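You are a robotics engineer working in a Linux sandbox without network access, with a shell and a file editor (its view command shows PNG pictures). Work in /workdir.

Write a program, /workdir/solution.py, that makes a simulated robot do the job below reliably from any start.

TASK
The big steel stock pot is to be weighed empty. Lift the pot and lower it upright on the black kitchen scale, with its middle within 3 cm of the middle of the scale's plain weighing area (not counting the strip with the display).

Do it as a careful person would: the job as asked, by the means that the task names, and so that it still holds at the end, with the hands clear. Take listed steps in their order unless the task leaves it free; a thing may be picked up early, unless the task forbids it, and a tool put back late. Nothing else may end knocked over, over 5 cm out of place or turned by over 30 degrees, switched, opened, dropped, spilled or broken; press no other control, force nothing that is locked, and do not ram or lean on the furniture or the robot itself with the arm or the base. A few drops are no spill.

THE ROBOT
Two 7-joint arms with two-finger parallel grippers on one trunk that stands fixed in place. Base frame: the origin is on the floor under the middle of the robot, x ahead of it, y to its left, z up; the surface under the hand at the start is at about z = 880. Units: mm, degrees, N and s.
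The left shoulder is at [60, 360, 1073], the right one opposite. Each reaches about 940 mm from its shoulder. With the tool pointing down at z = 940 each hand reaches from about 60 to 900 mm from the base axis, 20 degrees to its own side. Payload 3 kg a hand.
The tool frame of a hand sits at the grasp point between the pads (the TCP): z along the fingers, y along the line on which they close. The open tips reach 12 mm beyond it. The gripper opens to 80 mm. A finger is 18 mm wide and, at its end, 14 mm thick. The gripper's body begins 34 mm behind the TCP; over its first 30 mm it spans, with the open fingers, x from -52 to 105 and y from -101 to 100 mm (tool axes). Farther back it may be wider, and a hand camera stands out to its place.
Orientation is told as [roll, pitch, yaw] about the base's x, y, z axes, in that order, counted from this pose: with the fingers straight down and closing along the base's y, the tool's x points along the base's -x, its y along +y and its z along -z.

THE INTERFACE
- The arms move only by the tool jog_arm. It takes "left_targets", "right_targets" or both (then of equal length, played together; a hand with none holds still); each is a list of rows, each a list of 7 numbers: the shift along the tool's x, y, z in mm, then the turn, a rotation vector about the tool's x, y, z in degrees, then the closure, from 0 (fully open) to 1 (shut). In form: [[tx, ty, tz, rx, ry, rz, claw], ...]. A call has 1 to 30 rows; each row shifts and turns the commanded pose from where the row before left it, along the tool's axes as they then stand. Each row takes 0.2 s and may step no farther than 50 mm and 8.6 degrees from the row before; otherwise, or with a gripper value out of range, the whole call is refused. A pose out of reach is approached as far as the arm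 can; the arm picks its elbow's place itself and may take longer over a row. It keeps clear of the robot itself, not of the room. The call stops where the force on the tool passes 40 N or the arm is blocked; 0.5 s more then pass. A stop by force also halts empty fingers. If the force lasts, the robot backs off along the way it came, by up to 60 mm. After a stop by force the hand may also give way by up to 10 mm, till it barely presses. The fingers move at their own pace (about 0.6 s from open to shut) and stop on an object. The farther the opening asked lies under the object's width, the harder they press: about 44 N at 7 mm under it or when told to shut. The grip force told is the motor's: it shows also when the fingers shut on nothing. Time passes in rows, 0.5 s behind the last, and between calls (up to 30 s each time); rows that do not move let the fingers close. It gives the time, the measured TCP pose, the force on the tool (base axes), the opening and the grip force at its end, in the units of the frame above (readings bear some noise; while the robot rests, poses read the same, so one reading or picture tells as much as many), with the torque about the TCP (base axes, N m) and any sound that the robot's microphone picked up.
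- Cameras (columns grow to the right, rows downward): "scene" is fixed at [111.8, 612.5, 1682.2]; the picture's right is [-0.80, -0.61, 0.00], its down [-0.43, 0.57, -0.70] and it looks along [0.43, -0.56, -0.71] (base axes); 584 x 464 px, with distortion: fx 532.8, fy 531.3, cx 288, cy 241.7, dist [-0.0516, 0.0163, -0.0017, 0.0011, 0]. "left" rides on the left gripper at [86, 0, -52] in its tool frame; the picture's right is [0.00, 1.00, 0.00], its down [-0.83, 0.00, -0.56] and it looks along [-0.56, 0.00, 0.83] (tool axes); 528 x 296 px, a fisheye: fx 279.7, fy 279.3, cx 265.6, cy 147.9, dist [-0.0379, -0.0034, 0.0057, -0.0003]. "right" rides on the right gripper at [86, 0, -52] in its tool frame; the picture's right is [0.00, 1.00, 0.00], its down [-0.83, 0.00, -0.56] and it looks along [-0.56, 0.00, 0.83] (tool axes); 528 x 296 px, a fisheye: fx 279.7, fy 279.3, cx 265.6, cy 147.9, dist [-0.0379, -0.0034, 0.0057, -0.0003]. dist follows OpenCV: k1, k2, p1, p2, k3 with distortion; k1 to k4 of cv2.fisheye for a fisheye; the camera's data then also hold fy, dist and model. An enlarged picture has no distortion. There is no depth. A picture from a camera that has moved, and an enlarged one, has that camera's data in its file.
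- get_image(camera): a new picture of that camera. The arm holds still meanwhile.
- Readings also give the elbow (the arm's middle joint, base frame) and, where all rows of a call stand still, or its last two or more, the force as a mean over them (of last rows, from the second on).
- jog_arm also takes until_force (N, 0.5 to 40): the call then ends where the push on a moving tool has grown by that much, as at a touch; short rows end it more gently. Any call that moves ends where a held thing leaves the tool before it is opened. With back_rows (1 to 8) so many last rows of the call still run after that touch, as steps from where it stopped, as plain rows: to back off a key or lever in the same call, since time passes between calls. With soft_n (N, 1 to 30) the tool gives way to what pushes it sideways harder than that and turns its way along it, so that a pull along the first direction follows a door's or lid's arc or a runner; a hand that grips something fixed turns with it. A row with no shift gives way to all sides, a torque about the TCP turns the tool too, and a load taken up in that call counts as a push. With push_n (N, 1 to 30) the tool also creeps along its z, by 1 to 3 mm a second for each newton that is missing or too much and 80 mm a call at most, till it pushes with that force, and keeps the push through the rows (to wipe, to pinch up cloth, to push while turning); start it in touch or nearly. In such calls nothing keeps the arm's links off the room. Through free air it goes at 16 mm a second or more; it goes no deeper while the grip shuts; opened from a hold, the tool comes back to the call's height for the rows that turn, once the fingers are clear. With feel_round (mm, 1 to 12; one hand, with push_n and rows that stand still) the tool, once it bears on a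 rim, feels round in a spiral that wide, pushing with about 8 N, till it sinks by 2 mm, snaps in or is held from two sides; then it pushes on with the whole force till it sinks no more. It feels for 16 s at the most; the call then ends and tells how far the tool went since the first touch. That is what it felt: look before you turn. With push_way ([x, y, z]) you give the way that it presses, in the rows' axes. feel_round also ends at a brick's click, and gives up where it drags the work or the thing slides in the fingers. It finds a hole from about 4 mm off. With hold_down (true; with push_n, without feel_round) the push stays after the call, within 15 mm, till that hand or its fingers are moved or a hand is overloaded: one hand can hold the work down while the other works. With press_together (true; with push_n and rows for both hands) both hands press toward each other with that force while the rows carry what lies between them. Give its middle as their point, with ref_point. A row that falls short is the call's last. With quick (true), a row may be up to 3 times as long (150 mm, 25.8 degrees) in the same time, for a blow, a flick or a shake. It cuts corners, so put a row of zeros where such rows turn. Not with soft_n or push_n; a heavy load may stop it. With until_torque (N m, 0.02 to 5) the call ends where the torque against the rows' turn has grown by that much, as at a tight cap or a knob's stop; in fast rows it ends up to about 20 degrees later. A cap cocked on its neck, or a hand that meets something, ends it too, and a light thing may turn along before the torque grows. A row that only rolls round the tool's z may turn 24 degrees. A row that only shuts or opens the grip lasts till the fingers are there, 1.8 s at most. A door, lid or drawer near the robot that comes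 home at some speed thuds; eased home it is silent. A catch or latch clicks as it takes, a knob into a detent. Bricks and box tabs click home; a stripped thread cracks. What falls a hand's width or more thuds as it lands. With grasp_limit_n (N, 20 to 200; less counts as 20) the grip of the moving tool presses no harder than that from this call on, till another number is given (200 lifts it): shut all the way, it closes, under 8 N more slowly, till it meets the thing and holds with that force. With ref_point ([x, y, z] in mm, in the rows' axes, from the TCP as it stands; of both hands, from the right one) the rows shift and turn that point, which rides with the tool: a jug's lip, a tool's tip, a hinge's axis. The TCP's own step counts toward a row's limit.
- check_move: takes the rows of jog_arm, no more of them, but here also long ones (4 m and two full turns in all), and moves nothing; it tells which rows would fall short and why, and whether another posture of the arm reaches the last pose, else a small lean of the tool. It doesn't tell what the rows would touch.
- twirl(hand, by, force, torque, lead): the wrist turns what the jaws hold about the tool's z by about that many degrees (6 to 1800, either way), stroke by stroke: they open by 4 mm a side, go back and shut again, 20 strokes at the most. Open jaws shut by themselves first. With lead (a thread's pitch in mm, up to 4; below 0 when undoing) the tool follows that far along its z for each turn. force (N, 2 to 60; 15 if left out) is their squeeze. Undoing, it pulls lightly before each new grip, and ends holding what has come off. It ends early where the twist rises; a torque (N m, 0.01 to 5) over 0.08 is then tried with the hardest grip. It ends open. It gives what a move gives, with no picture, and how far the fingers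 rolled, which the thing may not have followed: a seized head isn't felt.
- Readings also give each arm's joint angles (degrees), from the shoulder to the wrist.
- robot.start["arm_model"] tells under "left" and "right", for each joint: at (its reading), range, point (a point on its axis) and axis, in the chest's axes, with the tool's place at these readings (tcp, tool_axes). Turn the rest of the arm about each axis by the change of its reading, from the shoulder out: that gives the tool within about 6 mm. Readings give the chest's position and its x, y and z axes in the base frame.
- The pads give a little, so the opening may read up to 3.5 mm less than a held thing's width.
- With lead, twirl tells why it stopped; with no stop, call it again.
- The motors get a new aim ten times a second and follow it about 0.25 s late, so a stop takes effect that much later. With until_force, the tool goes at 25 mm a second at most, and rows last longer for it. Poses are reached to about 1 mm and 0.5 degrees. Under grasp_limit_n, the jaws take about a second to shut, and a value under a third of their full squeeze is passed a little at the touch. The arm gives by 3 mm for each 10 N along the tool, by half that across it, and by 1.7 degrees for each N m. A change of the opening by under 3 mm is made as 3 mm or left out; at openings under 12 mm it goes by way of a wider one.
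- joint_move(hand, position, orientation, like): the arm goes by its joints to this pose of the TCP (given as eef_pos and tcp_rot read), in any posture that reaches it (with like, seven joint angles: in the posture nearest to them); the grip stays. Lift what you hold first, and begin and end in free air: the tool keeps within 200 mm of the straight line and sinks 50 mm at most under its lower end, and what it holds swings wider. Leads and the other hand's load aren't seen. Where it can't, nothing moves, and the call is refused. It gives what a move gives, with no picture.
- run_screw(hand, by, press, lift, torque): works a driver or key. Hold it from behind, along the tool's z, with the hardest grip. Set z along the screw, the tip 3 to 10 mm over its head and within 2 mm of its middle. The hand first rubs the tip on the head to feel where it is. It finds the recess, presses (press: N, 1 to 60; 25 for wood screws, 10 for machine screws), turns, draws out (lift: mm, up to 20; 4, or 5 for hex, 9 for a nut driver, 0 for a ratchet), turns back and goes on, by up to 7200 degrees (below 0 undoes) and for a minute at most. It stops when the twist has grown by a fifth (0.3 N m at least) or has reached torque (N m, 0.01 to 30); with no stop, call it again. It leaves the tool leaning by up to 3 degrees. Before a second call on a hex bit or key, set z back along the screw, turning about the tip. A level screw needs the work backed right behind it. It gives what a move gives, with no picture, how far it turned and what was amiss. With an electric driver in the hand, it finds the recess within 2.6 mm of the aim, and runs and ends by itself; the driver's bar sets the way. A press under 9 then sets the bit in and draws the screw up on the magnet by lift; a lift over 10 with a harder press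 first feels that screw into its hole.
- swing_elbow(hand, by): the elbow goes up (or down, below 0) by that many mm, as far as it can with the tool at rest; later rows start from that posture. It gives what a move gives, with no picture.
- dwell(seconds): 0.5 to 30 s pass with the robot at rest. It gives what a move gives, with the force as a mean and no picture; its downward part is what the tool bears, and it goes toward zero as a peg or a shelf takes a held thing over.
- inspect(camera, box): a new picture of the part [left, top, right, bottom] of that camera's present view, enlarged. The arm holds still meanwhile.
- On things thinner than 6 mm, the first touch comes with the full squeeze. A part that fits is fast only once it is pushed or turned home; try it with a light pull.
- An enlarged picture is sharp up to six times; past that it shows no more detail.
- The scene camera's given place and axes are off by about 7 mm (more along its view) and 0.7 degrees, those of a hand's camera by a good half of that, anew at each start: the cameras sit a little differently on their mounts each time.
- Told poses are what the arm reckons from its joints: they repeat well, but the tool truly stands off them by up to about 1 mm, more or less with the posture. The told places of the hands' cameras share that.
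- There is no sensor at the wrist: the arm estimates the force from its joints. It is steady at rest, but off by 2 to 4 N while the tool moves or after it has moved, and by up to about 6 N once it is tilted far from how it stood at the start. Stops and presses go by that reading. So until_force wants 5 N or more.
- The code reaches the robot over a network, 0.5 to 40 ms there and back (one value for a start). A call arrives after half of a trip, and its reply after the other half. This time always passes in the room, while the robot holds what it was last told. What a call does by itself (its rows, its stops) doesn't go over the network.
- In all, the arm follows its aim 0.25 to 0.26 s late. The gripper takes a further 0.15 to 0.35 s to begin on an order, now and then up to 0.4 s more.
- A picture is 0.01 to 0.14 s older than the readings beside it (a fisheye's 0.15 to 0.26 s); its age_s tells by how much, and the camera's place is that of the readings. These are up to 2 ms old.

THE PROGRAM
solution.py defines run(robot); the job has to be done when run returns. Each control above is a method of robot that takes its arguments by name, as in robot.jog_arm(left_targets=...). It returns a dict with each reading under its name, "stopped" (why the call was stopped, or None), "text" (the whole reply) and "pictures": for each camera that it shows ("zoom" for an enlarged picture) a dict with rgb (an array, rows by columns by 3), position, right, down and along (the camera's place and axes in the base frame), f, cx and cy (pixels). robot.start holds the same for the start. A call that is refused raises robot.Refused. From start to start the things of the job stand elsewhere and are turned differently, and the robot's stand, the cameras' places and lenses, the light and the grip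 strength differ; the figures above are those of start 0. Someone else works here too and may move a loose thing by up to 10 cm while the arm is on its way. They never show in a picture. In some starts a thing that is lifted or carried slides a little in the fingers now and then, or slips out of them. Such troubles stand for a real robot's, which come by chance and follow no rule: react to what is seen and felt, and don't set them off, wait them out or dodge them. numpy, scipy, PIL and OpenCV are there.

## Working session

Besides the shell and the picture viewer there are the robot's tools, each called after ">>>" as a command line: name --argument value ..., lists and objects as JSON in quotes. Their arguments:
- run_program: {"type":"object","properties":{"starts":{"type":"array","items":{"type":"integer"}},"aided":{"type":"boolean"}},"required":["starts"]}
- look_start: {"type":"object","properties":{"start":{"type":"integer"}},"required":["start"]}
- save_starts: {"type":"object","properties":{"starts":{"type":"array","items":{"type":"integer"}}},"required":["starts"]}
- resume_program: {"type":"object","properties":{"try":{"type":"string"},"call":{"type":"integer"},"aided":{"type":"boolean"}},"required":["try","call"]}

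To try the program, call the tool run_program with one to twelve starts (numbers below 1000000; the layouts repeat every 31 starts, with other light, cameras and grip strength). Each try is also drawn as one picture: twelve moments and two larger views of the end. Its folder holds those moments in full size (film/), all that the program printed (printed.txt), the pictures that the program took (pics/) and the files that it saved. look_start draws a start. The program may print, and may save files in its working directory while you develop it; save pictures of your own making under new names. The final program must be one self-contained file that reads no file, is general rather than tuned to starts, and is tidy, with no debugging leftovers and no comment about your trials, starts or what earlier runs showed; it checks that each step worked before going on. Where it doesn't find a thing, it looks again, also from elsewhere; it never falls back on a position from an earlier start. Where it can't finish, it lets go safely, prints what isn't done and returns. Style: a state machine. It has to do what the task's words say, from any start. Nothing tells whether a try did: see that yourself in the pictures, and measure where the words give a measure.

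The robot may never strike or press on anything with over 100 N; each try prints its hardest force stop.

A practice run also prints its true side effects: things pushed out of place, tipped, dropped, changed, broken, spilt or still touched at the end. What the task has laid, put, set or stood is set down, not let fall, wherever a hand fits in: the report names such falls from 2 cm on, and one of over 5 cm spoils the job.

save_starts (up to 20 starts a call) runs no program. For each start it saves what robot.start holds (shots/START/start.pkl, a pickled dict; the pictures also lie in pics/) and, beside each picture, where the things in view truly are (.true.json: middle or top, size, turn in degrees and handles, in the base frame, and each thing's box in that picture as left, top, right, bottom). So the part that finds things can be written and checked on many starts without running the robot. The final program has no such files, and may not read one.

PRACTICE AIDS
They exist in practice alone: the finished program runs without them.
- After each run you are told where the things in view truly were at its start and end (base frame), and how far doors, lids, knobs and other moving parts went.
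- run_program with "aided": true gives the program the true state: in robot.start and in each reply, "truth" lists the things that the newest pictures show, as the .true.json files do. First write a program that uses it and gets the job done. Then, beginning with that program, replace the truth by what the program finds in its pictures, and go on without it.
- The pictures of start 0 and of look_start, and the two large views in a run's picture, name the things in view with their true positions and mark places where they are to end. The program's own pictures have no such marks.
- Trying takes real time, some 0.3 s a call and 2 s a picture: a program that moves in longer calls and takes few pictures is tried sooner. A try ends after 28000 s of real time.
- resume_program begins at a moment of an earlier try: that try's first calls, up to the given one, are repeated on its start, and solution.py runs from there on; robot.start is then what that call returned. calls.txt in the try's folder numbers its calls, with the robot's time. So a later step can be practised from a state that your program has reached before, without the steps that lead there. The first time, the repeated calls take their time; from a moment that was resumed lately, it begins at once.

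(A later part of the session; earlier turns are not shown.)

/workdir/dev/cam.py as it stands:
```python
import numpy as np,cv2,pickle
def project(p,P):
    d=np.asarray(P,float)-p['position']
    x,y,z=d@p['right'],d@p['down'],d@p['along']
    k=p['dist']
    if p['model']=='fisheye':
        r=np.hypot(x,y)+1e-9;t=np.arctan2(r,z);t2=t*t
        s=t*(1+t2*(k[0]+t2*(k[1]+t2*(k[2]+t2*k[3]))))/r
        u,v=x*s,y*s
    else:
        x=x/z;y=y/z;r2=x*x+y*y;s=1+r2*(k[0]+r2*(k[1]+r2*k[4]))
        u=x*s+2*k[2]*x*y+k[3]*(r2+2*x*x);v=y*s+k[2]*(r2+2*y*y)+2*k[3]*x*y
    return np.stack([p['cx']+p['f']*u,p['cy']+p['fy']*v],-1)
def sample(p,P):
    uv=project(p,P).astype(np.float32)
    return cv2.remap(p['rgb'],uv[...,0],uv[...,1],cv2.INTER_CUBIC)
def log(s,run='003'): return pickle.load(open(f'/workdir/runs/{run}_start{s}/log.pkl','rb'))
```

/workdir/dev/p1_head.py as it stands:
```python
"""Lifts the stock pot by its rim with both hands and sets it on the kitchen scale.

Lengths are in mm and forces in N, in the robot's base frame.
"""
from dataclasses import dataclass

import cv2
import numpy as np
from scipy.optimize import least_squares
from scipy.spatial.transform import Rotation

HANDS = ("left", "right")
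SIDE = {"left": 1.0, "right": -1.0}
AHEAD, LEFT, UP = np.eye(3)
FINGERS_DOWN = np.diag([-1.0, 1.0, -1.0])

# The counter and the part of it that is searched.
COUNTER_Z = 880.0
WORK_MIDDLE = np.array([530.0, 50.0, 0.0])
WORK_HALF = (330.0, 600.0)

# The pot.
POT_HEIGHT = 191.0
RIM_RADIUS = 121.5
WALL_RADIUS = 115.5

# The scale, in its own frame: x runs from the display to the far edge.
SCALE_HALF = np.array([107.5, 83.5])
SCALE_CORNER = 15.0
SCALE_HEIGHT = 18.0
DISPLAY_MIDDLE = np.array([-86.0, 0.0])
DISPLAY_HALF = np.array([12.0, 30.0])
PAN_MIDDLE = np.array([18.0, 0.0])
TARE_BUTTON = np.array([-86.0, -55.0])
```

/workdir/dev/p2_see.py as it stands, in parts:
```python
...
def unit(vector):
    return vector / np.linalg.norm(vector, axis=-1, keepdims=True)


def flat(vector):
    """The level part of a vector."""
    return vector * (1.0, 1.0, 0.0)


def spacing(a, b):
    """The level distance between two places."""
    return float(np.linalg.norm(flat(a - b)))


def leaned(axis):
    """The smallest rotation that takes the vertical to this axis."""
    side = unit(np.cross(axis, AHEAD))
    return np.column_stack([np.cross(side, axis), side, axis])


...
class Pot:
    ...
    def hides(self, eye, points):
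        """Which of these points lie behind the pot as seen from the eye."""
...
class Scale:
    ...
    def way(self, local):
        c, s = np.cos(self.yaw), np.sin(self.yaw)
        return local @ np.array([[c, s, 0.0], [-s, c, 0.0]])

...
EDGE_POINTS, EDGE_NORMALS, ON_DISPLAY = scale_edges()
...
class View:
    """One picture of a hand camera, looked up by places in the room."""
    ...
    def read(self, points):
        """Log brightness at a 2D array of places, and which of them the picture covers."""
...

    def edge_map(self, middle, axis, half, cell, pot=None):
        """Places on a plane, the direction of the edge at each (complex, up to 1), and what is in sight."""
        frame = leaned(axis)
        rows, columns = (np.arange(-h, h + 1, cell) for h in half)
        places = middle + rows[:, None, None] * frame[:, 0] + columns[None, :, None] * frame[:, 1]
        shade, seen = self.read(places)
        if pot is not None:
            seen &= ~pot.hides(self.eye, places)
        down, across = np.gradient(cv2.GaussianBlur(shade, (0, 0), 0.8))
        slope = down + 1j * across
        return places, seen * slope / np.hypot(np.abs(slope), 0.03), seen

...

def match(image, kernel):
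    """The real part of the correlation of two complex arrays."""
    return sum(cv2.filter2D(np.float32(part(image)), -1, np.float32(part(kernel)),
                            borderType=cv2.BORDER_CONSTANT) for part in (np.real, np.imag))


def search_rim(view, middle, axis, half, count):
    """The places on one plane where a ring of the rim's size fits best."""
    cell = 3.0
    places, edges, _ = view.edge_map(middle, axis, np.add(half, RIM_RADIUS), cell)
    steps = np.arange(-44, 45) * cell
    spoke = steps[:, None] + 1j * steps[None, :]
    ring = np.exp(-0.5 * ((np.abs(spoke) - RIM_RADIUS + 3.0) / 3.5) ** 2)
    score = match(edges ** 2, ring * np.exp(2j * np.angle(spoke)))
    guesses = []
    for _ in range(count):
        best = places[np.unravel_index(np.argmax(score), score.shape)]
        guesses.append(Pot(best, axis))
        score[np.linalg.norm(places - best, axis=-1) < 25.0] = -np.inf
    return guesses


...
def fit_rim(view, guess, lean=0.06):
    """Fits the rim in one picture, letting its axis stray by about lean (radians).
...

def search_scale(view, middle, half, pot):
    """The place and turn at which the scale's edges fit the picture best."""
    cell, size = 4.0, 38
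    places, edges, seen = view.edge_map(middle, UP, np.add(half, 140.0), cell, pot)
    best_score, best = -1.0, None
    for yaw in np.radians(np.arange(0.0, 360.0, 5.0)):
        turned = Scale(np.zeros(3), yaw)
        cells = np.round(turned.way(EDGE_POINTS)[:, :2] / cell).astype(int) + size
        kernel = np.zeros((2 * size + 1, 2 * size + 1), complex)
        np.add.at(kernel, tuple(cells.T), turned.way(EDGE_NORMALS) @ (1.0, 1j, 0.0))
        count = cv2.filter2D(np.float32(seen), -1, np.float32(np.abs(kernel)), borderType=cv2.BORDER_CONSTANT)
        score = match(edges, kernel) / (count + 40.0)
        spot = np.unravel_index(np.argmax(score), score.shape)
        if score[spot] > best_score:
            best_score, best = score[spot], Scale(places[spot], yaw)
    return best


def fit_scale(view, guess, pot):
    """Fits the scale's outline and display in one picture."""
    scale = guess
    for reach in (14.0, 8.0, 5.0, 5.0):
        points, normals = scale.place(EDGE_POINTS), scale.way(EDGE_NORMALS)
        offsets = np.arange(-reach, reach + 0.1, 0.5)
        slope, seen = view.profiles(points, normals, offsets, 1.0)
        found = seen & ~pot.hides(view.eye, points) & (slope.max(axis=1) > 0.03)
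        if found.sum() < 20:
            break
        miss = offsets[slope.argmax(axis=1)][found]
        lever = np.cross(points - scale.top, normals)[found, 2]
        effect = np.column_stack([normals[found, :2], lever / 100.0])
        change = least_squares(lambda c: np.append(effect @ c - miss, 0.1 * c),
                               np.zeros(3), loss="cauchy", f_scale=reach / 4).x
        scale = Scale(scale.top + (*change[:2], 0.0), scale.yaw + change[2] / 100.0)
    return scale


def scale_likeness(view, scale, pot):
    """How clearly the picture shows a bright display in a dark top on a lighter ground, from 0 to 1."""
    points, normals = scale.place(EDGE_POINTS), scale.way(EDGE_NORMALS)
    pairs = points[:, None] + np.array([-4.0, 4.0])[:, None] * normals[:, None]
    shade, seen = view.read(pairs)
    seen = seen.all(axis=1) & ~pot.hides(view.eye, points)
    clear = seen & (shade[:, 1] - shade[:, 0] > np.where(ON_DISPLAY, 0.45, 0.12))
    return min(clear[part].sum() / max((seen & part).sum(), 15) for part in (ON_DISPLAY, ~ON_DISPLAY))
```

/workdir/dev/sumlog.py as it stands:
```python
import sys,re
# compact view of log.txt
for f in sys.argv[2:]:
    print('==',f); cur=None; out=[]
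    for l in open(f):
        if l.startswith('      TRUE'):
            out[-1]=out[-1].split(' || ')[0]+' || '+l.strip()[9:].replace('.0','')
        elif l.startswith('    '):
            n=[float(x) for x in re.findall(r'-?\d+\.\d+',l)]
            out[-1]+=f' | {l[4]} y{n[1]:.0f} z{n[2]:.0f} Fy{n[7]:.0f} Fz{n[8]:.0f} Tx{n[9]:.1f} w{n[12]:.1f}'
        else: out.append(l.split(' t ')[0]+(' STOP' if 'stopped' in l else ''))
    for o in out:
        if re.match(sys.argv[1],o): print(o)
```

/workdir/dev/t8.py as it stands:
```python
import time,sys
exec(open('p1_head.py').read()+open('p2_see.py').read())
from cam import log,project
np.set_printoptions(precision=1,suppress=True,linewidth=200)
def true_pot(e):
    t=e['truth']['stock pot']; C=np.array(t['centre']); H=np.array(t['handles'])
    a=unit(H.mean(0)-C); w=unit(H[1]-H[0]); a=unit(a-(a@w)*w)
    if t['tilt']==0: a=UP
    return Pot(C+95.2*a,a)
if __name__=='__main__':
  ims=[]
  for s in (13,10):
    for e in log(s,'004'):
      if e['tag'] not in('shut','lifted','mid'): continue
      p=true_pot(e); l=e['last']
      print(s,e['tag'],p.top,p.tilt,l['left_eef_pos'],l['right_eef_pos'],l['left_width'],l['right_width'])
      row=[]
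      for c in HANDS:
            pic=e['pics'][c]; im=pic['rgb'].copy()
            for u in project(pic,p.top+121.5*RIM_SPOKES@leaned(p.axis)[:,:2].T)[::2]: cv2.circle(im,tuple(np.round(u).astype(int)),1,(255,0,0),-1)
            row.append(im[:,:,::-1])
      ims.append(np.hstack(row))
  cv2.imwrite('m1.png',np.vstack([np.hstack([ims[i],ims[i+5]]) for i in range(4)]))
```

```bash
cd /workdir; cat runs/003_start6/log.txt | tail -60 | cut -c1-190; echo; cat runs/004_start17/log.txt | tail -52 | cut -c1-190
```

```text
carry t 17.4 stop None
    l [447.2, 285.8, 1092.4] [0.1, 0.2, -0.4] F [-2.4, -1.8, -9.7] T [0.02, 0.15, -0.19] w 4.4 32.8
    r [446.5, 55.4, 1091.5] [0.1, -0.1, 0.2] F [1.9, 0.3, -4.3] T [0.01, 0.08, 0.2] w 4.4 32.6
      TRUE pot [446.0, 171.0, 1021.0] -90.0 0 scale [580.0, -59.0, 889.0] -90.0
carry t 19.3 stop None
    l [513.3, 243.2, 1092.9] [0.1, 0.3, -0.4] F [-2.0, -3.5, -8.6] T [0.1, 0.06, -0.41] w 4.4 33.5
    r [512.3, 12.7, 1091.7] [0.1, 0.0, 0.1] F [1.1, 1.8, -4.9] T [0.29, 0.08, 0.46] w 4.4 32.5
      TRUE pot [512.0, 128.0, 1021.0] -90.0 0 scale [580.0, -59.0, 889.0] -90.0
carry t 21.3 stop None
    l [578.3, 201.8, 1092.8] [0.2, 0.3, -0.5] F [-3.3, -2.1, -10.2] T [-0.13, 0.0, -0.29] w 4.4 33.2
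    r [577.2, -28.9, 1091.2] [0.2, 0.0, 0.1] F [3.3, 3.8, -3.8] T [0.15, 0.24, 0.39] w 4.4 32.6
      TRUE pot [577.0, 87.0, 1021.0] -90.0 0 scale [580.0, -59.0, 889.0] -90.0
drop left t 22.4 stop None
    l [577.9, 203.0, 1094.2] [0.0, -0.2, 0.0] F [-1.4, -1.0, -0.9] T [0.15, -0.06, 0.03] w 20.3 0.0
    r [577.0, -30.0, 1089.5] [-1.5, 0.3, -0.2] F [1.0, -1.0, -11.9] T [-0.81, 0.19, 0.13] w 7.4 33.2
      TRUE pot [577.0, 69.0, 996.0] -91.0 12 scale [580.0, -59.0, 889.0] -90.0
lower t 24.2 stop stopped in row 6 (right hand): the force on the tool changed by as much as was asked; the commanded pose now lies on the row's line, as far along as the tool got
    l [577.5, 203.0, 1093.9] [0.0, -0.1, 0.0] F [-1.1, -0.5, -0.7] T [0.03, -0.01, -0.04] w 20.3 0.1
    r [577.2, -29.8, 1073.9] [-1.6, 0.0, -0.1] F [1.5, -0.1, -3.9] T [-0.49, -0.01, 0.37] w 5.9 33.2
      TRUE pot [578.0, 76.0, 988.0] -90.0 7 scale [580.0, -59.0, 889.0] -90.0
lower t 25.3 stop stopped in row 3 (right hand): the force on the tool changed by as much as was asked; the commanded pose now lies on the row's line, as far along as the tool got
    l [577.5, 203.0, 1093.9] [0.0, -0.1, 0.0] F [-1.1, -0.8, -1.0] T [0.15, -0.05, 0.06] w 20.3 0.1
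    r [577.0, -29.6, 1073.8] [-1.6, -0.2, -0.1] F [3.3, -0.7, -2.6] T [-0.46, 0.24, 0.15] w 5.9 32.7
      TRUE pot [578.0, 76.0, 988.0] -91.0 7 scale [580.0, -59.0, 889.0] -90.0
lower t 26.4 stop stopped in row 3 (right hand): the force on the tool changed by as much as was asked; the commanded pose now lies on the row's line, as far along as the tool got
    l [577.4, 203.0, 1093.9] [0.0, -0.1, 0.0] F [-1.1, -0.9, -0.8] T [0.21, -0.09, 0.05] w 20.3 0.1
    r [577.1, -30.4, 1073.0] [-1.5, -0.1, -0.2] F [1.2, 0.1, 1.9] T [-0.67, 0.0, 0.2] w 5.7 33.2
      TRUE pot [578.0, 76.0, 988.0] -91.0 7 scale [580.0, -59.0, 891.0] -90.0
open t 28.0 stop None
    l [577.5, 203.0, 1094.0] [0.0, -0.1, 0.0] F [-1.2, -1.0, -0.6] T [0.23, -0.05, 0.03] w 24.3 0.1
    r [577.0, -30.3, 1073.1] [-1.4, 0.0, -0.2] F [1.0, -0.1, 1.4] T [0.01, 0.08, -0.08] w 23.6 0.1
      TRUE pot [577.0, 76.0, 988.0] -91.0 7 scale [580.0, -59.0, 889.0] -90.0
away t 29.3 stop None
    l [577.6, 202.9, 1109.5] [0.0, -0.1, 0.0] F [-0.8, -1.4, -0.6] T [0.22, 0.06, -0.03] w 24.3 0.0
    r [576.4, -29.6, 1087.2] [0.0, 0.2, -0.2] F [0.9, -1.1, -0.5] T [0.13, 0.0, 0.03] w 23.6 0.0
      TRUE pot [577.0, 76.0, 988.0] -91.0 7 scale [580.0, -59.0, 889.0] -90.0
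open t 30.4 stop None
    l [577.5, 203.0, 1109.6] [0.0, -0.2, 0.0] F [-0.8, -1.4, -0.6] T [0.22, 0.05, -0.04] w 48.5 0.1
    r [576.3, -29.0, 1088.0] [-0.1, 0.1, -0.1] F [-1.1, 1.3, 2.5] T [0.08, -0.09, 0.06] w 47.1 0.0
      TRUE pot [578.0, 76.0, 988.0] -91.0 7 scale [580.0, -59.0, 890.0] -90.0
away t 31.9 stop None
    l [577.2, 203.0, 1160.1] [0.0, -0.2, 0.1] F [-0.1, 1.0, -1.4] T [-0.03, 0.08, -0.17] w 48.5 0.1
    r [576.1, -29.7, 1137.2] [0.0, 0.2, -0.1] F [0.5, -0.8, 0.6] T [0.05, 0.03, 0.11] w 47.5 0.0
      TRUE pot [578.0, 77.0, 988.0] -91.0 7 scale [580.0, -59.0, 889.0] -90.0
over t 33.8 stop None
    l [439.0, 201.7, 1274.7] [0.1, -0.1, 0.1] F [-1.1, -0.1, -1.7] T [-0.01, 0.01, 0.08] w 80.0 0.2
    r [438.1, -48.6, 1274.3] [0.0, 0.2, -0.2] F [0.4, -4.1, 0.6] T [0.33, 0.08, 0.14] w 79.4 0.1
      TRUE pot [578.0, 77.0, 988.0] -91.0 7 scale [580.0, -59.0, 889.0] -90.0
look t 35.6 stop None
    l [299.8, 220.6, 1340.3] [0.1, 0.0, -0.3] F [-1.4, -1.9, 1.1] T [0.24, -0.07, -0.11] w 80.0 0.2
    r [300.5, -80.6, 1339.1] [-0.1, -0.3, 0.3] F [2.5, -0.7, 2.0] T [0.11, 0.28, 0.14] w 79.4 0.1
      TRUE pot [578.0, 77.0, 988.0] -91.0 7 scale [580.0, -59.0, 889.0] -90.0cat: runs/003_start6/log.txt: No such file or directory
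```

```bash
cd /workdir; grep -v '^ *$' runs/003_start6/printed.txt | sed -n '/shut/,$p' | cut -c1-200 | head -50; python dev/sumlog.py 'shut|up|carry' runs/004_start6/log.txt runs/004_start3/log.txt runs/004_start14/log.txt | cut -c1-220; python - <<'E'
import pickle
d=pickle.load(open('shots/3/start.pkl','rb')); print({k:(v if k not in('pictures','arm_model','text') else '...') for k,v in d.items()})
E
```

```text
shut t 11.9 stop None
    l [465.9, 366.2, 1050.8] [-0.1, 0.0, 0.1] F [0.7, -2.8, 0.2] T [-0.13, -0.03, 0.31] w 4.3 38.0
    r [466.9, 136.1, 1051.4] [0.1, 0.2, 0.6] F [-1.3, 2.2, 0.1] T [0.14, -0.11, 0.39] w 4.3 38.2
      TRUE pot [466.0, 251.0, 976.0] -90.0 0 scale [580.0, -49.0, 889.0] -90.0
up t 13.3 stop None
    l [465.7, 367.5, 1086.2] [-0.2, 0.0, 1.2] F [4.4, -0.7, -3.6] T [-0.26, 0.1, 0.51] w 8.6 38.1
    r [466.6, 134.7, 1085.2] [-1.4, 0.0, 0.3] F [-2.2, 0.7, -13.5] T [-0.79, 0.2, 0.05] w 5.5 38.5
      TRUE pot [467.0, 242.0, 998.0] -91.0 6 scale [580.0, -49.0, 889.0] -90.0
carry t 15.2 stop stopped in row 5 (right hand): the held thing left the tool; the commanded pose is now the measured one
    l [495.0, 304.5, 1083.5] [-0.4, 0.1, -0.1] F [-0.1, 3.4, -3.1] T [-0.2, 0.08, -0.01] w 7.8 37.8
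    r [497.7, 71.7, 1086.4] [0.0, -0.2, 0.2] F [-0.4, 0.7, 0.8] T [-0.02, -0.19, -0.01] w 0.0 29.6
      TRUE pot [491.0, 191.0, 979.0] -93.0 2 scale [580.0, -49.0, 889.0] -90.0
time_s: 15.2
left_eef_pos: [495.0, 304.5, 1083.5]
left_tcp_rot: [-0.4, 0.1, -0.1]
left_contact_force: [-0.1, 3.4, -3.1]
left_wrist_torque: [-0.2, 0.08, -0.01]
left_width: 7.8
left_finger_force: 37.8
left_joint angles: [2.3, -19.4, 4.5, 137.3, 2.1, 62.1, 5.5]
left_elbow: [31.9, 354.8, 1398.2]
right_eef_pos: [497.7, 71.7, 1086.4]
right_tcp_rot: [0.0, -0.2, 0.2]
right_contact_force: [-0.4, 0.7, 0.8]
right_wrist_torque: [-0.02, -0.19, -0.01]
right_width: 0.0
right_finger_force: 29.6
right_joint angles: [21.5, 11.9, 25.2, 102.1, -5.6, 67.0, 48.2]
right_elbow: [175.9, -277.0, 1367.0]
left joints allow a turn about the tool's z of: [260.0, -120.0]
right joints allow a turn about the tool's z of: [70.0, -280.0]
chest position: [-0.0, -0.2, 1072.9]
chest axes: [[1.0, 0.0, 0.0], [0.0, 1.0, -0.0001], [0.0, 0.0001, 1.0]]
stopped in row 5 (right hand): the held thing left the tool; the commanded pose is now the measured one
      TRUE pot [491.0, 191.0, 979.0] -93.0 2 scale [580.0, -49.0, 889.0] -90.0
carry t 16.9 stop None
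    l [533.6, 226.9, 1084.4] [-0.3, 0.2, -0.2] F [-0.1, 5.3, -0.9] T [-0.09, 0.24, -0.18] w 8.2 37.9
    r [535.6, -7.2, 1086.5] [0.1, -0.2, 0.2] F [-1.0, 0.0, -0.9] T [0.11, -0.13, 0.07] w 0.0 29.0
      TRUE pot [521.0, 115.0, 979.0] -98.0 2 scale [585.0, -77.0, 889.0] -81.0
      TRUE pot [521.0, 115.0, 979.0] -98.0 2 scale [585.0, -77.0, 889.0] -81.0
carry t 18.5 stop None
    l [578.5, 133.0, 1082.6] [-0.3, 0.3, -0.7] F [-2.0, 3.2, -3.2] T [-0.18, 0.22, -0.18] w 8.2 38.0
    r [580.9, -100.1, 1086.3] [0.1, -0.2, 0.2] F [0.4, 0.1, -0.5] T [-0.02, 0.08, 0.08] w 0.0 29.3
      TRUE pot [561.0, 21.0, 979.0] -100.0 2 scale [651.0, -162.0, 890.0] -53.0
carry t 20.8 stop None
    l [692.6, -33.1, 1084.0] [-0.5, 0.2, -1.0] F [-3.7, 4.9, -0.2] T [-0.15, 0.01, -0.54] w 8.2 38.0
    r [692.5, -266.4, 1086.6] [0.0, -0.2, 0.2] F [-0.6, 0.2, 0.3] T [0.0, -0.25, 0.14] w 0.0 29.5
      TRUE pot [673.0, -145.0, 979.0] -101.0 2 scale [744.0, -331.0, 889.0] -67.0
      TRUE pot [673.0, -145.0, 979.0] -101.0 2 scale [744.0, -331.0, 889.0] -67.0
lower t 22.3 stop stopped in row 4 (left hand): the force on the tool changed by as much as was asked; the commanded pose now lies on the row's line, as far along as the tool got
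== runs/004_start6/log.txt
shut | l y366 z1047 Fy-1 Fz-0 Tx0.0 w4.3 | r y136 z1047 Fy2 Fz-0 Tx0.1 w4.3 || [466, 251, 976] -90 0 scale [580, -49, 889] -90
up | l y366 z1091 Fy-2 Fz-8 Tx0.0 w4.3 | r y136 z1091 Fy3 Fz-8 Tx0.2 w4.3 || [466, 251, 1020] -90 0 scale [580, -49, 889] -90
carry | l y302 z1090 Fy-1 Fz-15 Tx0.7 w4.7 | r y70 z1095 Fy1 Fz-2 Tx0.9 w7.4 || [489, 191, 1013] -90 3 scale [580, -49, 889] -90
carry | l y233 z1092 Fy-2 Fz-13 Tx0.7 w4.3 | r y2 z1095 Fy2 Fz-3 Tx0.5 w6.6 || [511, 120, 1010] -90 1 scale [580, -49, 889] -90
carry | l y168 z1094 Fy0 Fz-12 Tx0.3 w4.3 | r y-63 z1096 Fy1 Fz-4 Tx0.4 w6.6 || [533, 54, 1010] -90 1 scale [580, -49, 889] -90
== runs/004_start3/log.txt
shut | l y276 z1047 Fy-1 Fz1 Tx-0.0 w4.4 | r y46 z1047 Fy3 Fz2 Tx0.1 w4.3 || [491, 161, 976] -90 0 scale [580, -95, 889] -90
up | l y276 z1087 Fy-2 Fz-7 Tx-0.1 w4.3 | r y45 z1087 Fy6 Fz-9 Tx-0.2 w4.3 || [490, 160, 1016] -90 0 scale [580, -95, 889] -90
carry | l y254 z1087 Fy-3 Fz-7 Tx0.0 w4.3 | r y24 z1087 Fy5 Fz-5 Tx-0.2 w4.3 || [511, 139, 1016] -90 0 scale [580, -95, 889] -90
carry | l y232 z1087 Fy-3 Fz-6 Tx0.0 w4.3 | r y2 z1087 Fy5 Fz-8 Tx-0.2 w4.3 || [532, 117, 1016] -90 0 scale [580, -95, 889] -90
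carry | l y210 z1087 Fy-2 Fz-6 Tx0.1 w4.3 | r y-20 z1088 Fy5 Fz-7 Tx-0.3 w4.3 || [551, 95, 1016] -90 0 scale [580, -95, 889] -90
== runs/004_start14/log.txt
shut | l y367 z1046 Fy-3 Fz2 Tx0.1 w4.4 | r y136 z1048 Fy1 Fz1 Tx0.2 w4.4 || [473, 252, 976] -90 0 scale [580, -51, 889] -90
up | l y367 z1090 Fy-4 Fz-9 Tx0.2 w4.4 | r y136 z1091 Fy2 Fz-7 Tx0.2 w4.4 || [473, 252, 1019] -90 0 scale [580, -51, 889] -90
carry | l y329 z1090 Fy0 Fz-14 Tx0.7 w4.7 | r y97 z1095 Fy-2 Fz-1 Tx0.9 w7.5 || [492, 218, 1013] -90 3 scale [580, -51, 889] -90
carry | l y287 z1090 Fy0 Fz-14 Tx0.7 w4.7 | r y54 z1095 Fy-2 Fz-2 Tx1.0 w7.3 || [511, 175, 1014] -90 3 scale [580, -51, 889] -90
carry | l y245 z1092 Fy-2 Fz-12 Tx0.7 w4.4 | r y15 z1096 Fy2 Fz-1 Tx0.6 w4.7 || [528, 133, 1016] -90 2 scale [580, -51, 889] -90
{'stopped': None, 'text': '...', 'time_s': 0.0, 'left_eef_pos': [566.8, 248.9, 1154.2], 'left_tcp_rot': [0.0, 0.1, 0.0], 'left_contact_force': [0.0, 0.0, 0.0], 'left_wrist_torque': [0.0, 0.0, 0.0], 'left_width': 80.0, 'left_finger_force': 0.0, 'left_joint angles': [6.0, -7.7, 6.0, 115.0, 0.8, 72.7, 11.7], 'left_elbow': [98.1, 347.0, 1396.9], 'right_eef_pos': [557.2, -182.8, 1171.1], 'right_tcp_rot': [-0.2, -0.1, 0.0], 'right_contact_force': [0.0, 0.0, 0.0], 'right_wrist_torque': [0.0, 0.0, 0.0], 'right_width': 80.0, 'right_finger_force': 0.1, 'right_joint angles': [14.7, -6.4, 4.8, 111.1, 0.3, 75.2, 19.3], 'right_elbow': [103.1, -342.1, 1395.9], 'chest position': [-0.0, -0.0, 1072.9], 'chest axes': [[1.0, -0.0002, 0.0], [0.0002, 1.0, 0.0], [0.0, 0.0, 1.0]], 'pictures': '...', 'arm_model': '...'}
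```

```bash
cd /workdir/dev; python - <<'E'
s=open('p2_see.py').read()
i=s.index('def search_scale'); j=s.index('def fit_scale'); k=s.index('def scale_likeness')
fit_scale=s[j:k]
s=s[:i]+'''def confirm_pot(views, guess, lean=0.06):
    """The pot as both cameras see it near a guess, and the weaker one's support."""
    (one, support), (other, second) = (fit_rim(view, guess, lean) for view in views)
    if spacing(one.top, other.top) > 28.0:
        return guess, 0.0
    return Pot((one.top + other.top) / 2, unit(one.axis + other.axis)), min(support, second)


def find_pot(views, middle, half):
    """The pot within half of middle, or None."""
    seeds = [fit_rim(view, guess)
             for view in views for floor in (COUNTER_Z, SCALE_Z)
             for guess in search_rim(view, flat(middle) + (floor + POT_HEIGHT) * UP, half)]
    seeds.sort(key=lambda seed: -seed[1])
    pot, support = max((confirm_pot(views, seed) for seed, _ in seeds[:5]), key=lambda fit: fit[1])
    return pot if support > 0.65 else None


def search_scale(view, middle, half, yaws, pot):
    """The place and turn at which the scale's edges fit the picture best."""
    cell, size = 4.0, 38
    places, edges, seen = view.edge_map(flat(middle) + SCALE_Z * UP, np.add(half, size * cell), cell, pot)
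    allowed = (np.abs(places - middle)[..., :2] <= half).all(axis=-1)
    best_score, best = -np.inf, None
    for yaw in yaws:
        turned = Scale(np.zeros(3), yaw)
        cells = np.round(turned.way(EDGE_POINTS)[:, :2] / cell).astype(int) + size
        kernel = np.zeros((2 * size + 1, 2 * size + 1), complex)
        np.add.at(kernel, tuple(cells.T), turned.way(EDGE_NORMALS) @ (1.0, 1j, 0.0))
        score = np.where(allowed, match(edges, kernel) / (correlate(seen, np.abs(kernel)) + 40.0), -1.0)
        spot = np.unravel_index(np.argmax(score), score.shape)
        if score[spot] > best_score:
            best_score, best = score[spot], Scale(places[spot], yaw)
    return best


'''+fit_scale+'''def scale_contrast(view, scale, pot):
    """For each edge point: whether it is in sight, and whether it parts dark from bright as it should."""
    points, normals = scale.place(EDGE_POINTS), scale.way(EDGE_NORMALS)
    shade, seen = view.read(points[:, None] + np.array([-4.0, 4.0])[:, None] * normals[:, None])
    clear = shade[:, 1] - shade[:, 0] > np.where(ON_DISPLAY, 0.45, 0.12)
    return seen.all(axis=1) & ~pot.hides(view.eye, points), clear


def find_scale(view, pot, last):
    """The scale in one picture, or None. Near where it was last seen, its outline alone will do."""
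    if last is None:
        guess = search_scale(view, WORK_MIDDLE, WORK_HALF, np.radians(np.arange(0, 360, 5)), pot)
    elif scale_contrast(view, last, pot)[0].sum() >= MINSEEN:
        guess = search_scale(view, last.top, (120.0, 120.0), last.yaw + np.radians(np.arange(-30, 31, 5)), pot)
    else:
        return None
    scale = fit_scale(view, guess, pot)
    seen, clear = scale_contrast(view, scale, pot)
    outline, display = clear[seen & ~ON_DISPLAY], clear[seen & ON_DISPLAY]
    if len(outline) < 30 or outline.mean() < 0.55:
        return None
    if len(display) >= 20:
        return scale if display.mean() > 0.55 else None
    return scale if last is not None and outline.mean() > 0.8 else None


class SlideGauge:
    """Tells from a hand's own camera how far the rim has sunk in its fingers since they shut."""

    SINKS = np.arange(-14.0, 46.0, 0.5)
    ARC = np.radians(np.arange(14.0, 45.0))

    def __init__(self, view, pose, side, depth):
        self.side, self.depth = side, depth
        # So near, the camera's mounting error counts: the first picture measures it.
        asides = np.arange(-12.0, 12.1, 1.5)
        traces = np.array([self.trace(view, pose, aside) * (self.SINKS < 14.0) for aside in asides])
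        row, column = np.unravel_index(np.argmax(traces), traces.shape)
        self.aside, self.zero = asides[row], self.SINKS[column]

    def trace(self, view, pose, aside):
        """How strongly the picture shows an edge along the rim, at each of the sinks."""
        place, turn = pose
        radius = RIM_RADIUS - 2.0
        outward = self.side * (radius * np.cos(self.ARC) - WALL_RADIUS + aside)
        arc = place + np.column_stack([radius * np.sin(self.ARC), outward]) @ turn[:, :2].T
        shade, seen = view.read(arc[:, None] + (self.SINKS - self.depth)[:, None] * turn[:, 2])
        slope = np.gradient(cv2.GaussianBlur(shade, (0, 1), 1.0), self.SINKS, axis=1)
        strength = (np.tanh(np.abs(slope) / 0.07) * seen).sum(0) / (seen.sum(0) + 8)
        return cv2.GaussianBlur(strength[None], (0, 1), 4.0)[0]

    def slide(self, view, pose):
        return float(self.SINKS[np.argmax(self.trace(view, pose, self.aside))] - self.zero)
'''
s=s.replace('''def match(image, kernel):
    """The real part of the correlation of two complex arrays."""
    return sum(cv2.filter2D(np.float32(part(image)), -1, np.float32(part(kernel)),
                            borderType=cv2.BORDER_CONSTANT) for part in (np.real, np.imag))
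''','''def correlate(image, kernel):
    return cv2.filter2D(np.float32(image), -1, np.float32(kernel), borderType=cv2.BORDER_CONSTANT)


def match(edges, kernel):
    """The real part of the correlation of two complex arrays."""
    return correlate(edges.real, kernel.real) + correlate(edges.imag, kernel.imag)
''')
s=s.replace('''def search_rim(view, middle, axis, half, count):
    """The places on one plane where''','''def search_rim(view, middle, half, count=3):
    """The places on a level plane where''').replace("view.edge_map(middle, axis, np.add(half, RIM_RADIUS), cell)","view.edge_map(middle, np.add(half, RIM_RADIUS), cell)").replace("Pot(best, axis)","Pot(best, UP)")
s=s.replace('''    def edge_map(self, middle, axis, half, cell, pot=None):
        """Places on a plane, the direction of the edge at each (complex, up to 1), and what is in sight."""
        frame = leaned(axis)
''','''    def edge_map(self, middle, half, cell, pot=None):
        """Places on a level plane, the edge at each (a complex number up to 1), and what is in sight."""
''').replace("* frame[:, 0] + columns[None, :, None] * frame[:, 1]","* AHEAD + columns[None, :, None] * LEFT")
open('p2_see.py','w').write(s)
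s=open('p1_head.py').read()
s=s.replace("SCALE_HEIGHT = 18.0","SCALE_Z = COUNTER_Z + 18.0")
open('p1_head.py','w').write(s)
E
cat > t15.py <<'E'
import time,sys
from multiprocessing import Pool
exec(open('p1_head.py').read()+open('p2_see.py').read())
from cam import log,project
from t8 import true_pot
cv2.setNumThreads(1)
np.set_printoptions(precision=1,suppress=True,linewidth=200)
S4=[3,6,10,13,14,15,16,17,18,19]
def f(a):
    run,s=a; R=[]
    for e in log(s,run):
        if e['tag'] not in('look','over','tilted','tiltedlook','end'): continue
        T=true_pot(e); V=[View(e['pics'][c]) for c in HANDS]; t0=time.time()
        wide=e['tag'] in('look','tiltedlook','end')
        p=find_pot(V,WORK_MIDDLE,WORK_HALF) if wide else find_pot(V,T.top+[50,-60,0],(150,150))
        dt=time.time()-t0
        if p is None: R.append((run,s,e['tag'],None,dt)); continue
        C=np.array(e['truth']['stock pot']['centre'])
        R.append((run,s,e['tag'],[*(p.top-95.2*p.axis-C),p.tilt-e['truth']['stock pot']['tilt'],100*confirm_pot(V,p)[1]],dt))
    return R
R=sum(Pool(8).map(f,[('004',s) for s in S4]+[('003',s) for s in range(1,13)]),[])
for tag in('look','over','tilted','tiltedlook','end'):
    A=np.array([r[3] for r in R if r[2]==tag and r[3] is not None]); print(tag,len(A),'miss',[r[:2] for r in R if r[2]==tag and r[3] is None],'mean',A.mean(0),'sd',A.std(0),'max',np.abs(A).max(0),'minsup',A[:,-1].min().round(),'t',np.mean([r[4] for r in R if r[2]==tag]).round(2))
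E
nproc; python t15.py
```

```text
2
look 22 miss [] mean [-0.4 -1.5 -1.4  0.6 89.2] sd [4.1 2.4 2.4 0.3 6.4] max [ 8.3  7.3  6.4  1.1 98.9] minsup 72.0 t 2.22
over 22 miss [] mean [ 1.3 -0.9  0.1  0.3 85.9] sd [2.9 1.7 2.3 0.2 2.8] max [ 6.2  3.9  5.8  1.  93.3] minsup 80.0 t 1.74
tilted 10 miss [] mean [ 1.1 -1.6 -1.7 -0.1 88.8] sd [2.9 1.9 2.5 0.4 2.3] max [ 5.4  4.7  5.7  0.6 92.2] minsup 83.0 t 1.85
tiltedlook 9 miss [('004', 19)] mean [ 2.  -1.8 -2.7  0.2 79.3] sd [4.4 1.9 2.7 0.7 3.4] max [ 8.7  4.4  6.2  1.1 86.7] minsup 76.0 t 2.34
end 12 miss [] mean [-0.1 -2.8 -2.9  0.9 67.6] sd [ 6.2  5.3  5.8  0.8 20.8] max [15.8 19.1 19.1  3.4 78.9] minsup 0.0 t 1.96
```

```bash
cd /workdir/dev; cat > t16.py <<'E'
import time,sys
from multiprocessing import Pool
exec(open('p1_head.py').read()+open('p2_see.py').read())
from cam import log,project
from t8 import true_pot
cv2.setNumThreads(1)
MINSEEN=30
np.set_printoptions(precision=1,suppress=True,linewidth=200)
S4=[3,6,10,13,14,15,16,17,18,19]
def pose(l,h): return np.array(l[h+'_eef_pos']),Rotation.from_euler('xyz',l[h+'_tcp_rot'],degrees=True).as_matrix()@FINGERS_DOWN
def f(a):
    run,s=a; R=[]; G=[]; rng=np.random.default_rng(s); g={}
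    for e in log(s,run):
        if run=='003' and e['tag'] not in('look','end','above'): continue
        pot=true_pot(e); t=e['truth']['kitchen scale']; pan=np.array(e['truth']['kitchen scale pan']['top']); yaw=np.radians(t['yaw']+90)
        for c in HANDS:
            v=View(e['pics'][c])
            if e['tag']=='shut': g[c]=SlideGauge(v,pose(e['last'],c),SIDE[c],24.)
            if e['tag'] in('lifted','mid') and e['last'][c+'_width']>2:
                tcp=pose(e['last'],c)[0]; w=unit(np.cross(pot.axis,AHEAD))*SIDE[c]
                G.append((g[c].slide(v,pose(e['last'],c)),24-((pot.top+115.5*w-tcp)@pot.axis)))
            for mode in('new','same','moved'):
                if mode=='new' and e['tag']!='look': continue
                last={'new':None,'same':Scale(np.array(t['centre'])+[4,-4,9],yaw+.02),'moved':Scale(np.array(t['centre'])+[*rng.uniform(-60,60,2),9],yaw+rng.uniform(-.2,.2))}[mode]
                t0=time.time(); sc=find_scale(v,pot,last)
                R.append((e['tag'],c,mode,None if sc is None else spacing(sc.place(PAN_MIDDLE),pan),time.time()-t0,run,s))
    return R,G
O=Pool(8).map(f,[('004',s) for s in S4]+[('003',s) for s in range(1,13)])
R=sum([o[0] for o in O],[]); G=np.array(sum([o[1] for o in O],[])); print('gauge',(G[:,0]-G[:,1]).mean(),np.abs(G[:,0]-G[:,1]).max())
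for k in sorted({r[:3] for r in R}):
    A=[r for r in R if r[:3]==k]; d=np.array([r[3] for r in A if r[3] is not None])
    print(k,len(A),'found',len(d),'worst',np.sort(d)[-3:],'t',round(np.mean([r[4] for r in A]),2))
E
python t16.py
```

```text
gauge -0.2513851363655057 4.045285467684611
('above', 'left', 'moved') 12 found 0 worst [] t 0.03
('above', 'left', 'same') 12 found 0 worst [] t 0.0
('above', 'right', 'moved') 12 found 1 worst [2.1] t 0.02
('above', 'right', 'same') 12 found 1 worst [2.1] t 0.02
('dropped', 'left', 'moved') 10 found 0 worst [] t 0.0
('dropped', 'left', 'same') 10 found 0 worst [] t 0.0
('dropped', 'right', 'moved') 10 found 10 worst [5.5 7.  8.6] t 0.23
('dropped', 'right', 'same') 10 found 10 worst [5.5 7.  8.6] t 0.22
('end', 'left', 'moved') 12 found 5 worst [ 8.4  8.7 10.3] t 0.07
('end', 'left', 'same') 12 found 11 worst [ 8.8 10.2 10.8] t 0.17
('end', 'right', 'moved') 12 found 9 worst [7.4 7.5 9.8] t 0.14
('end', 'right', 'same') 12 found 12 worst [ 9.5 10.9 16.1] t 0.18
('hover', 'left', 'moved') 12 found 0 worst [] t 0.02
('hover', 'left', 'same') 12 found 0 worst [] t 0.02
('hover', 'right', 'moved') 12 found 11 worst [ 8.6 11.  11. ] t 0.23
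('hover', 'right', 'same') 12 found 11 worst [ 8.6 11.  11.1] t 0.22
('lifted', 'left', 'moved') 10 found 0 worst [] t 0.0
('lifted', 'left', 'same') 10 found 0 worst [] t 0.0
('lifted', 'right', 'moved') 10 found 9 worst [ 5.7  9.3 11.2] t 0.23
('lifted', 'right', 'same') 10 found 9 worst [ 5.8  8.7 11.2] t 0.23
('look', 'left', 'moved') 22 found 22 worst [11.4 14.4 14.6] t 0.23
('look', 'left', 'new') 22 found 22 worst [11.5 14.4 14.6] t 3.93
('look', 'left', 'same') 22 found 22 worst [11.4 14.3 14.6] t 0.23
('look', 'right', 'moved') 22 found 22 worst [ 9.8 13.9 17.6] t 0.2
('look', 'right', 'new') 22 found 22 worst [ 9.8 13.9 17.7] t 3.61
('look', 'right', 'same') 22 found 22 worst [ 9.9 14.  17.7] t 0.21
('mid', 'left', 'moved') 30 found 0 worst [] t 0.0
('mid', 'left', 'same') 30 found 0 worst [] t 0.0
('mid', 'right', 'moved') 30 found 29 worst [ 8.2  9.4 10.1] t 0.22
('mid', 'right', 'same') 30 found 30 worst [ 8.2  9.4 10.1] t 0.22
('over', 'left', 'moved') 10 found 9 worst [10.7 11.5 11.6] t 0.23
('over', 'left', 'same') 10 found 9 worst [10.6 11.4 11.6] t 0.22
('over', 'right', 'moved') 10 found 10 worst [ 6.9  7.1 14. ] t 0.23
('over', 'right', 'same') 10 found 10 worst [ 6.9  7.1 14. ] t 0.23
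('shut', 'left', 'moved') 10 found 0 worst [] t 0.0
('shut', 'left', 'same') 10 found 0 worst [] t 0.0
('shut', 'right', 'moved') 10 found 8 worst [ 4.5  6.  11.3] t 0.23
('shut', 'right', 'same') 10 found 8 worst [ 4.4  6.  11.4] t 0.23
('tilted', 'left', 'moved') 10 found 8 worst [ 8.4  9.9 12. ] t 0.19
('tilted', 'left', 'same') 10 found 8 worst [ 8.1  9.9 12. ] t 0.2
('tilted', 'right', 'moved') 10 found 10 worst [ 5.8  6.  12.2] t 0.22
('tilted', 'right', 'same') 10 found 10 worst [ 5.8  6.  12.1] t 0.23
('tiltedlook', 'left', 'moved') 10 found 9 worst [10.3 10.8 11.1] t 0.23
('tiltedlook', 'left', 'same') 10 found 9 worst [10.3 10.8 11.2] t 0.21
('tiltedlook', 'right', 'moved') 10 found 10 worst [ 6.2  7.7 13.1] t 0.23
('tiltedlook', 'right', 'same') 10 found 10 worst [ 6.3  7.7 13.2] t 0.22
```

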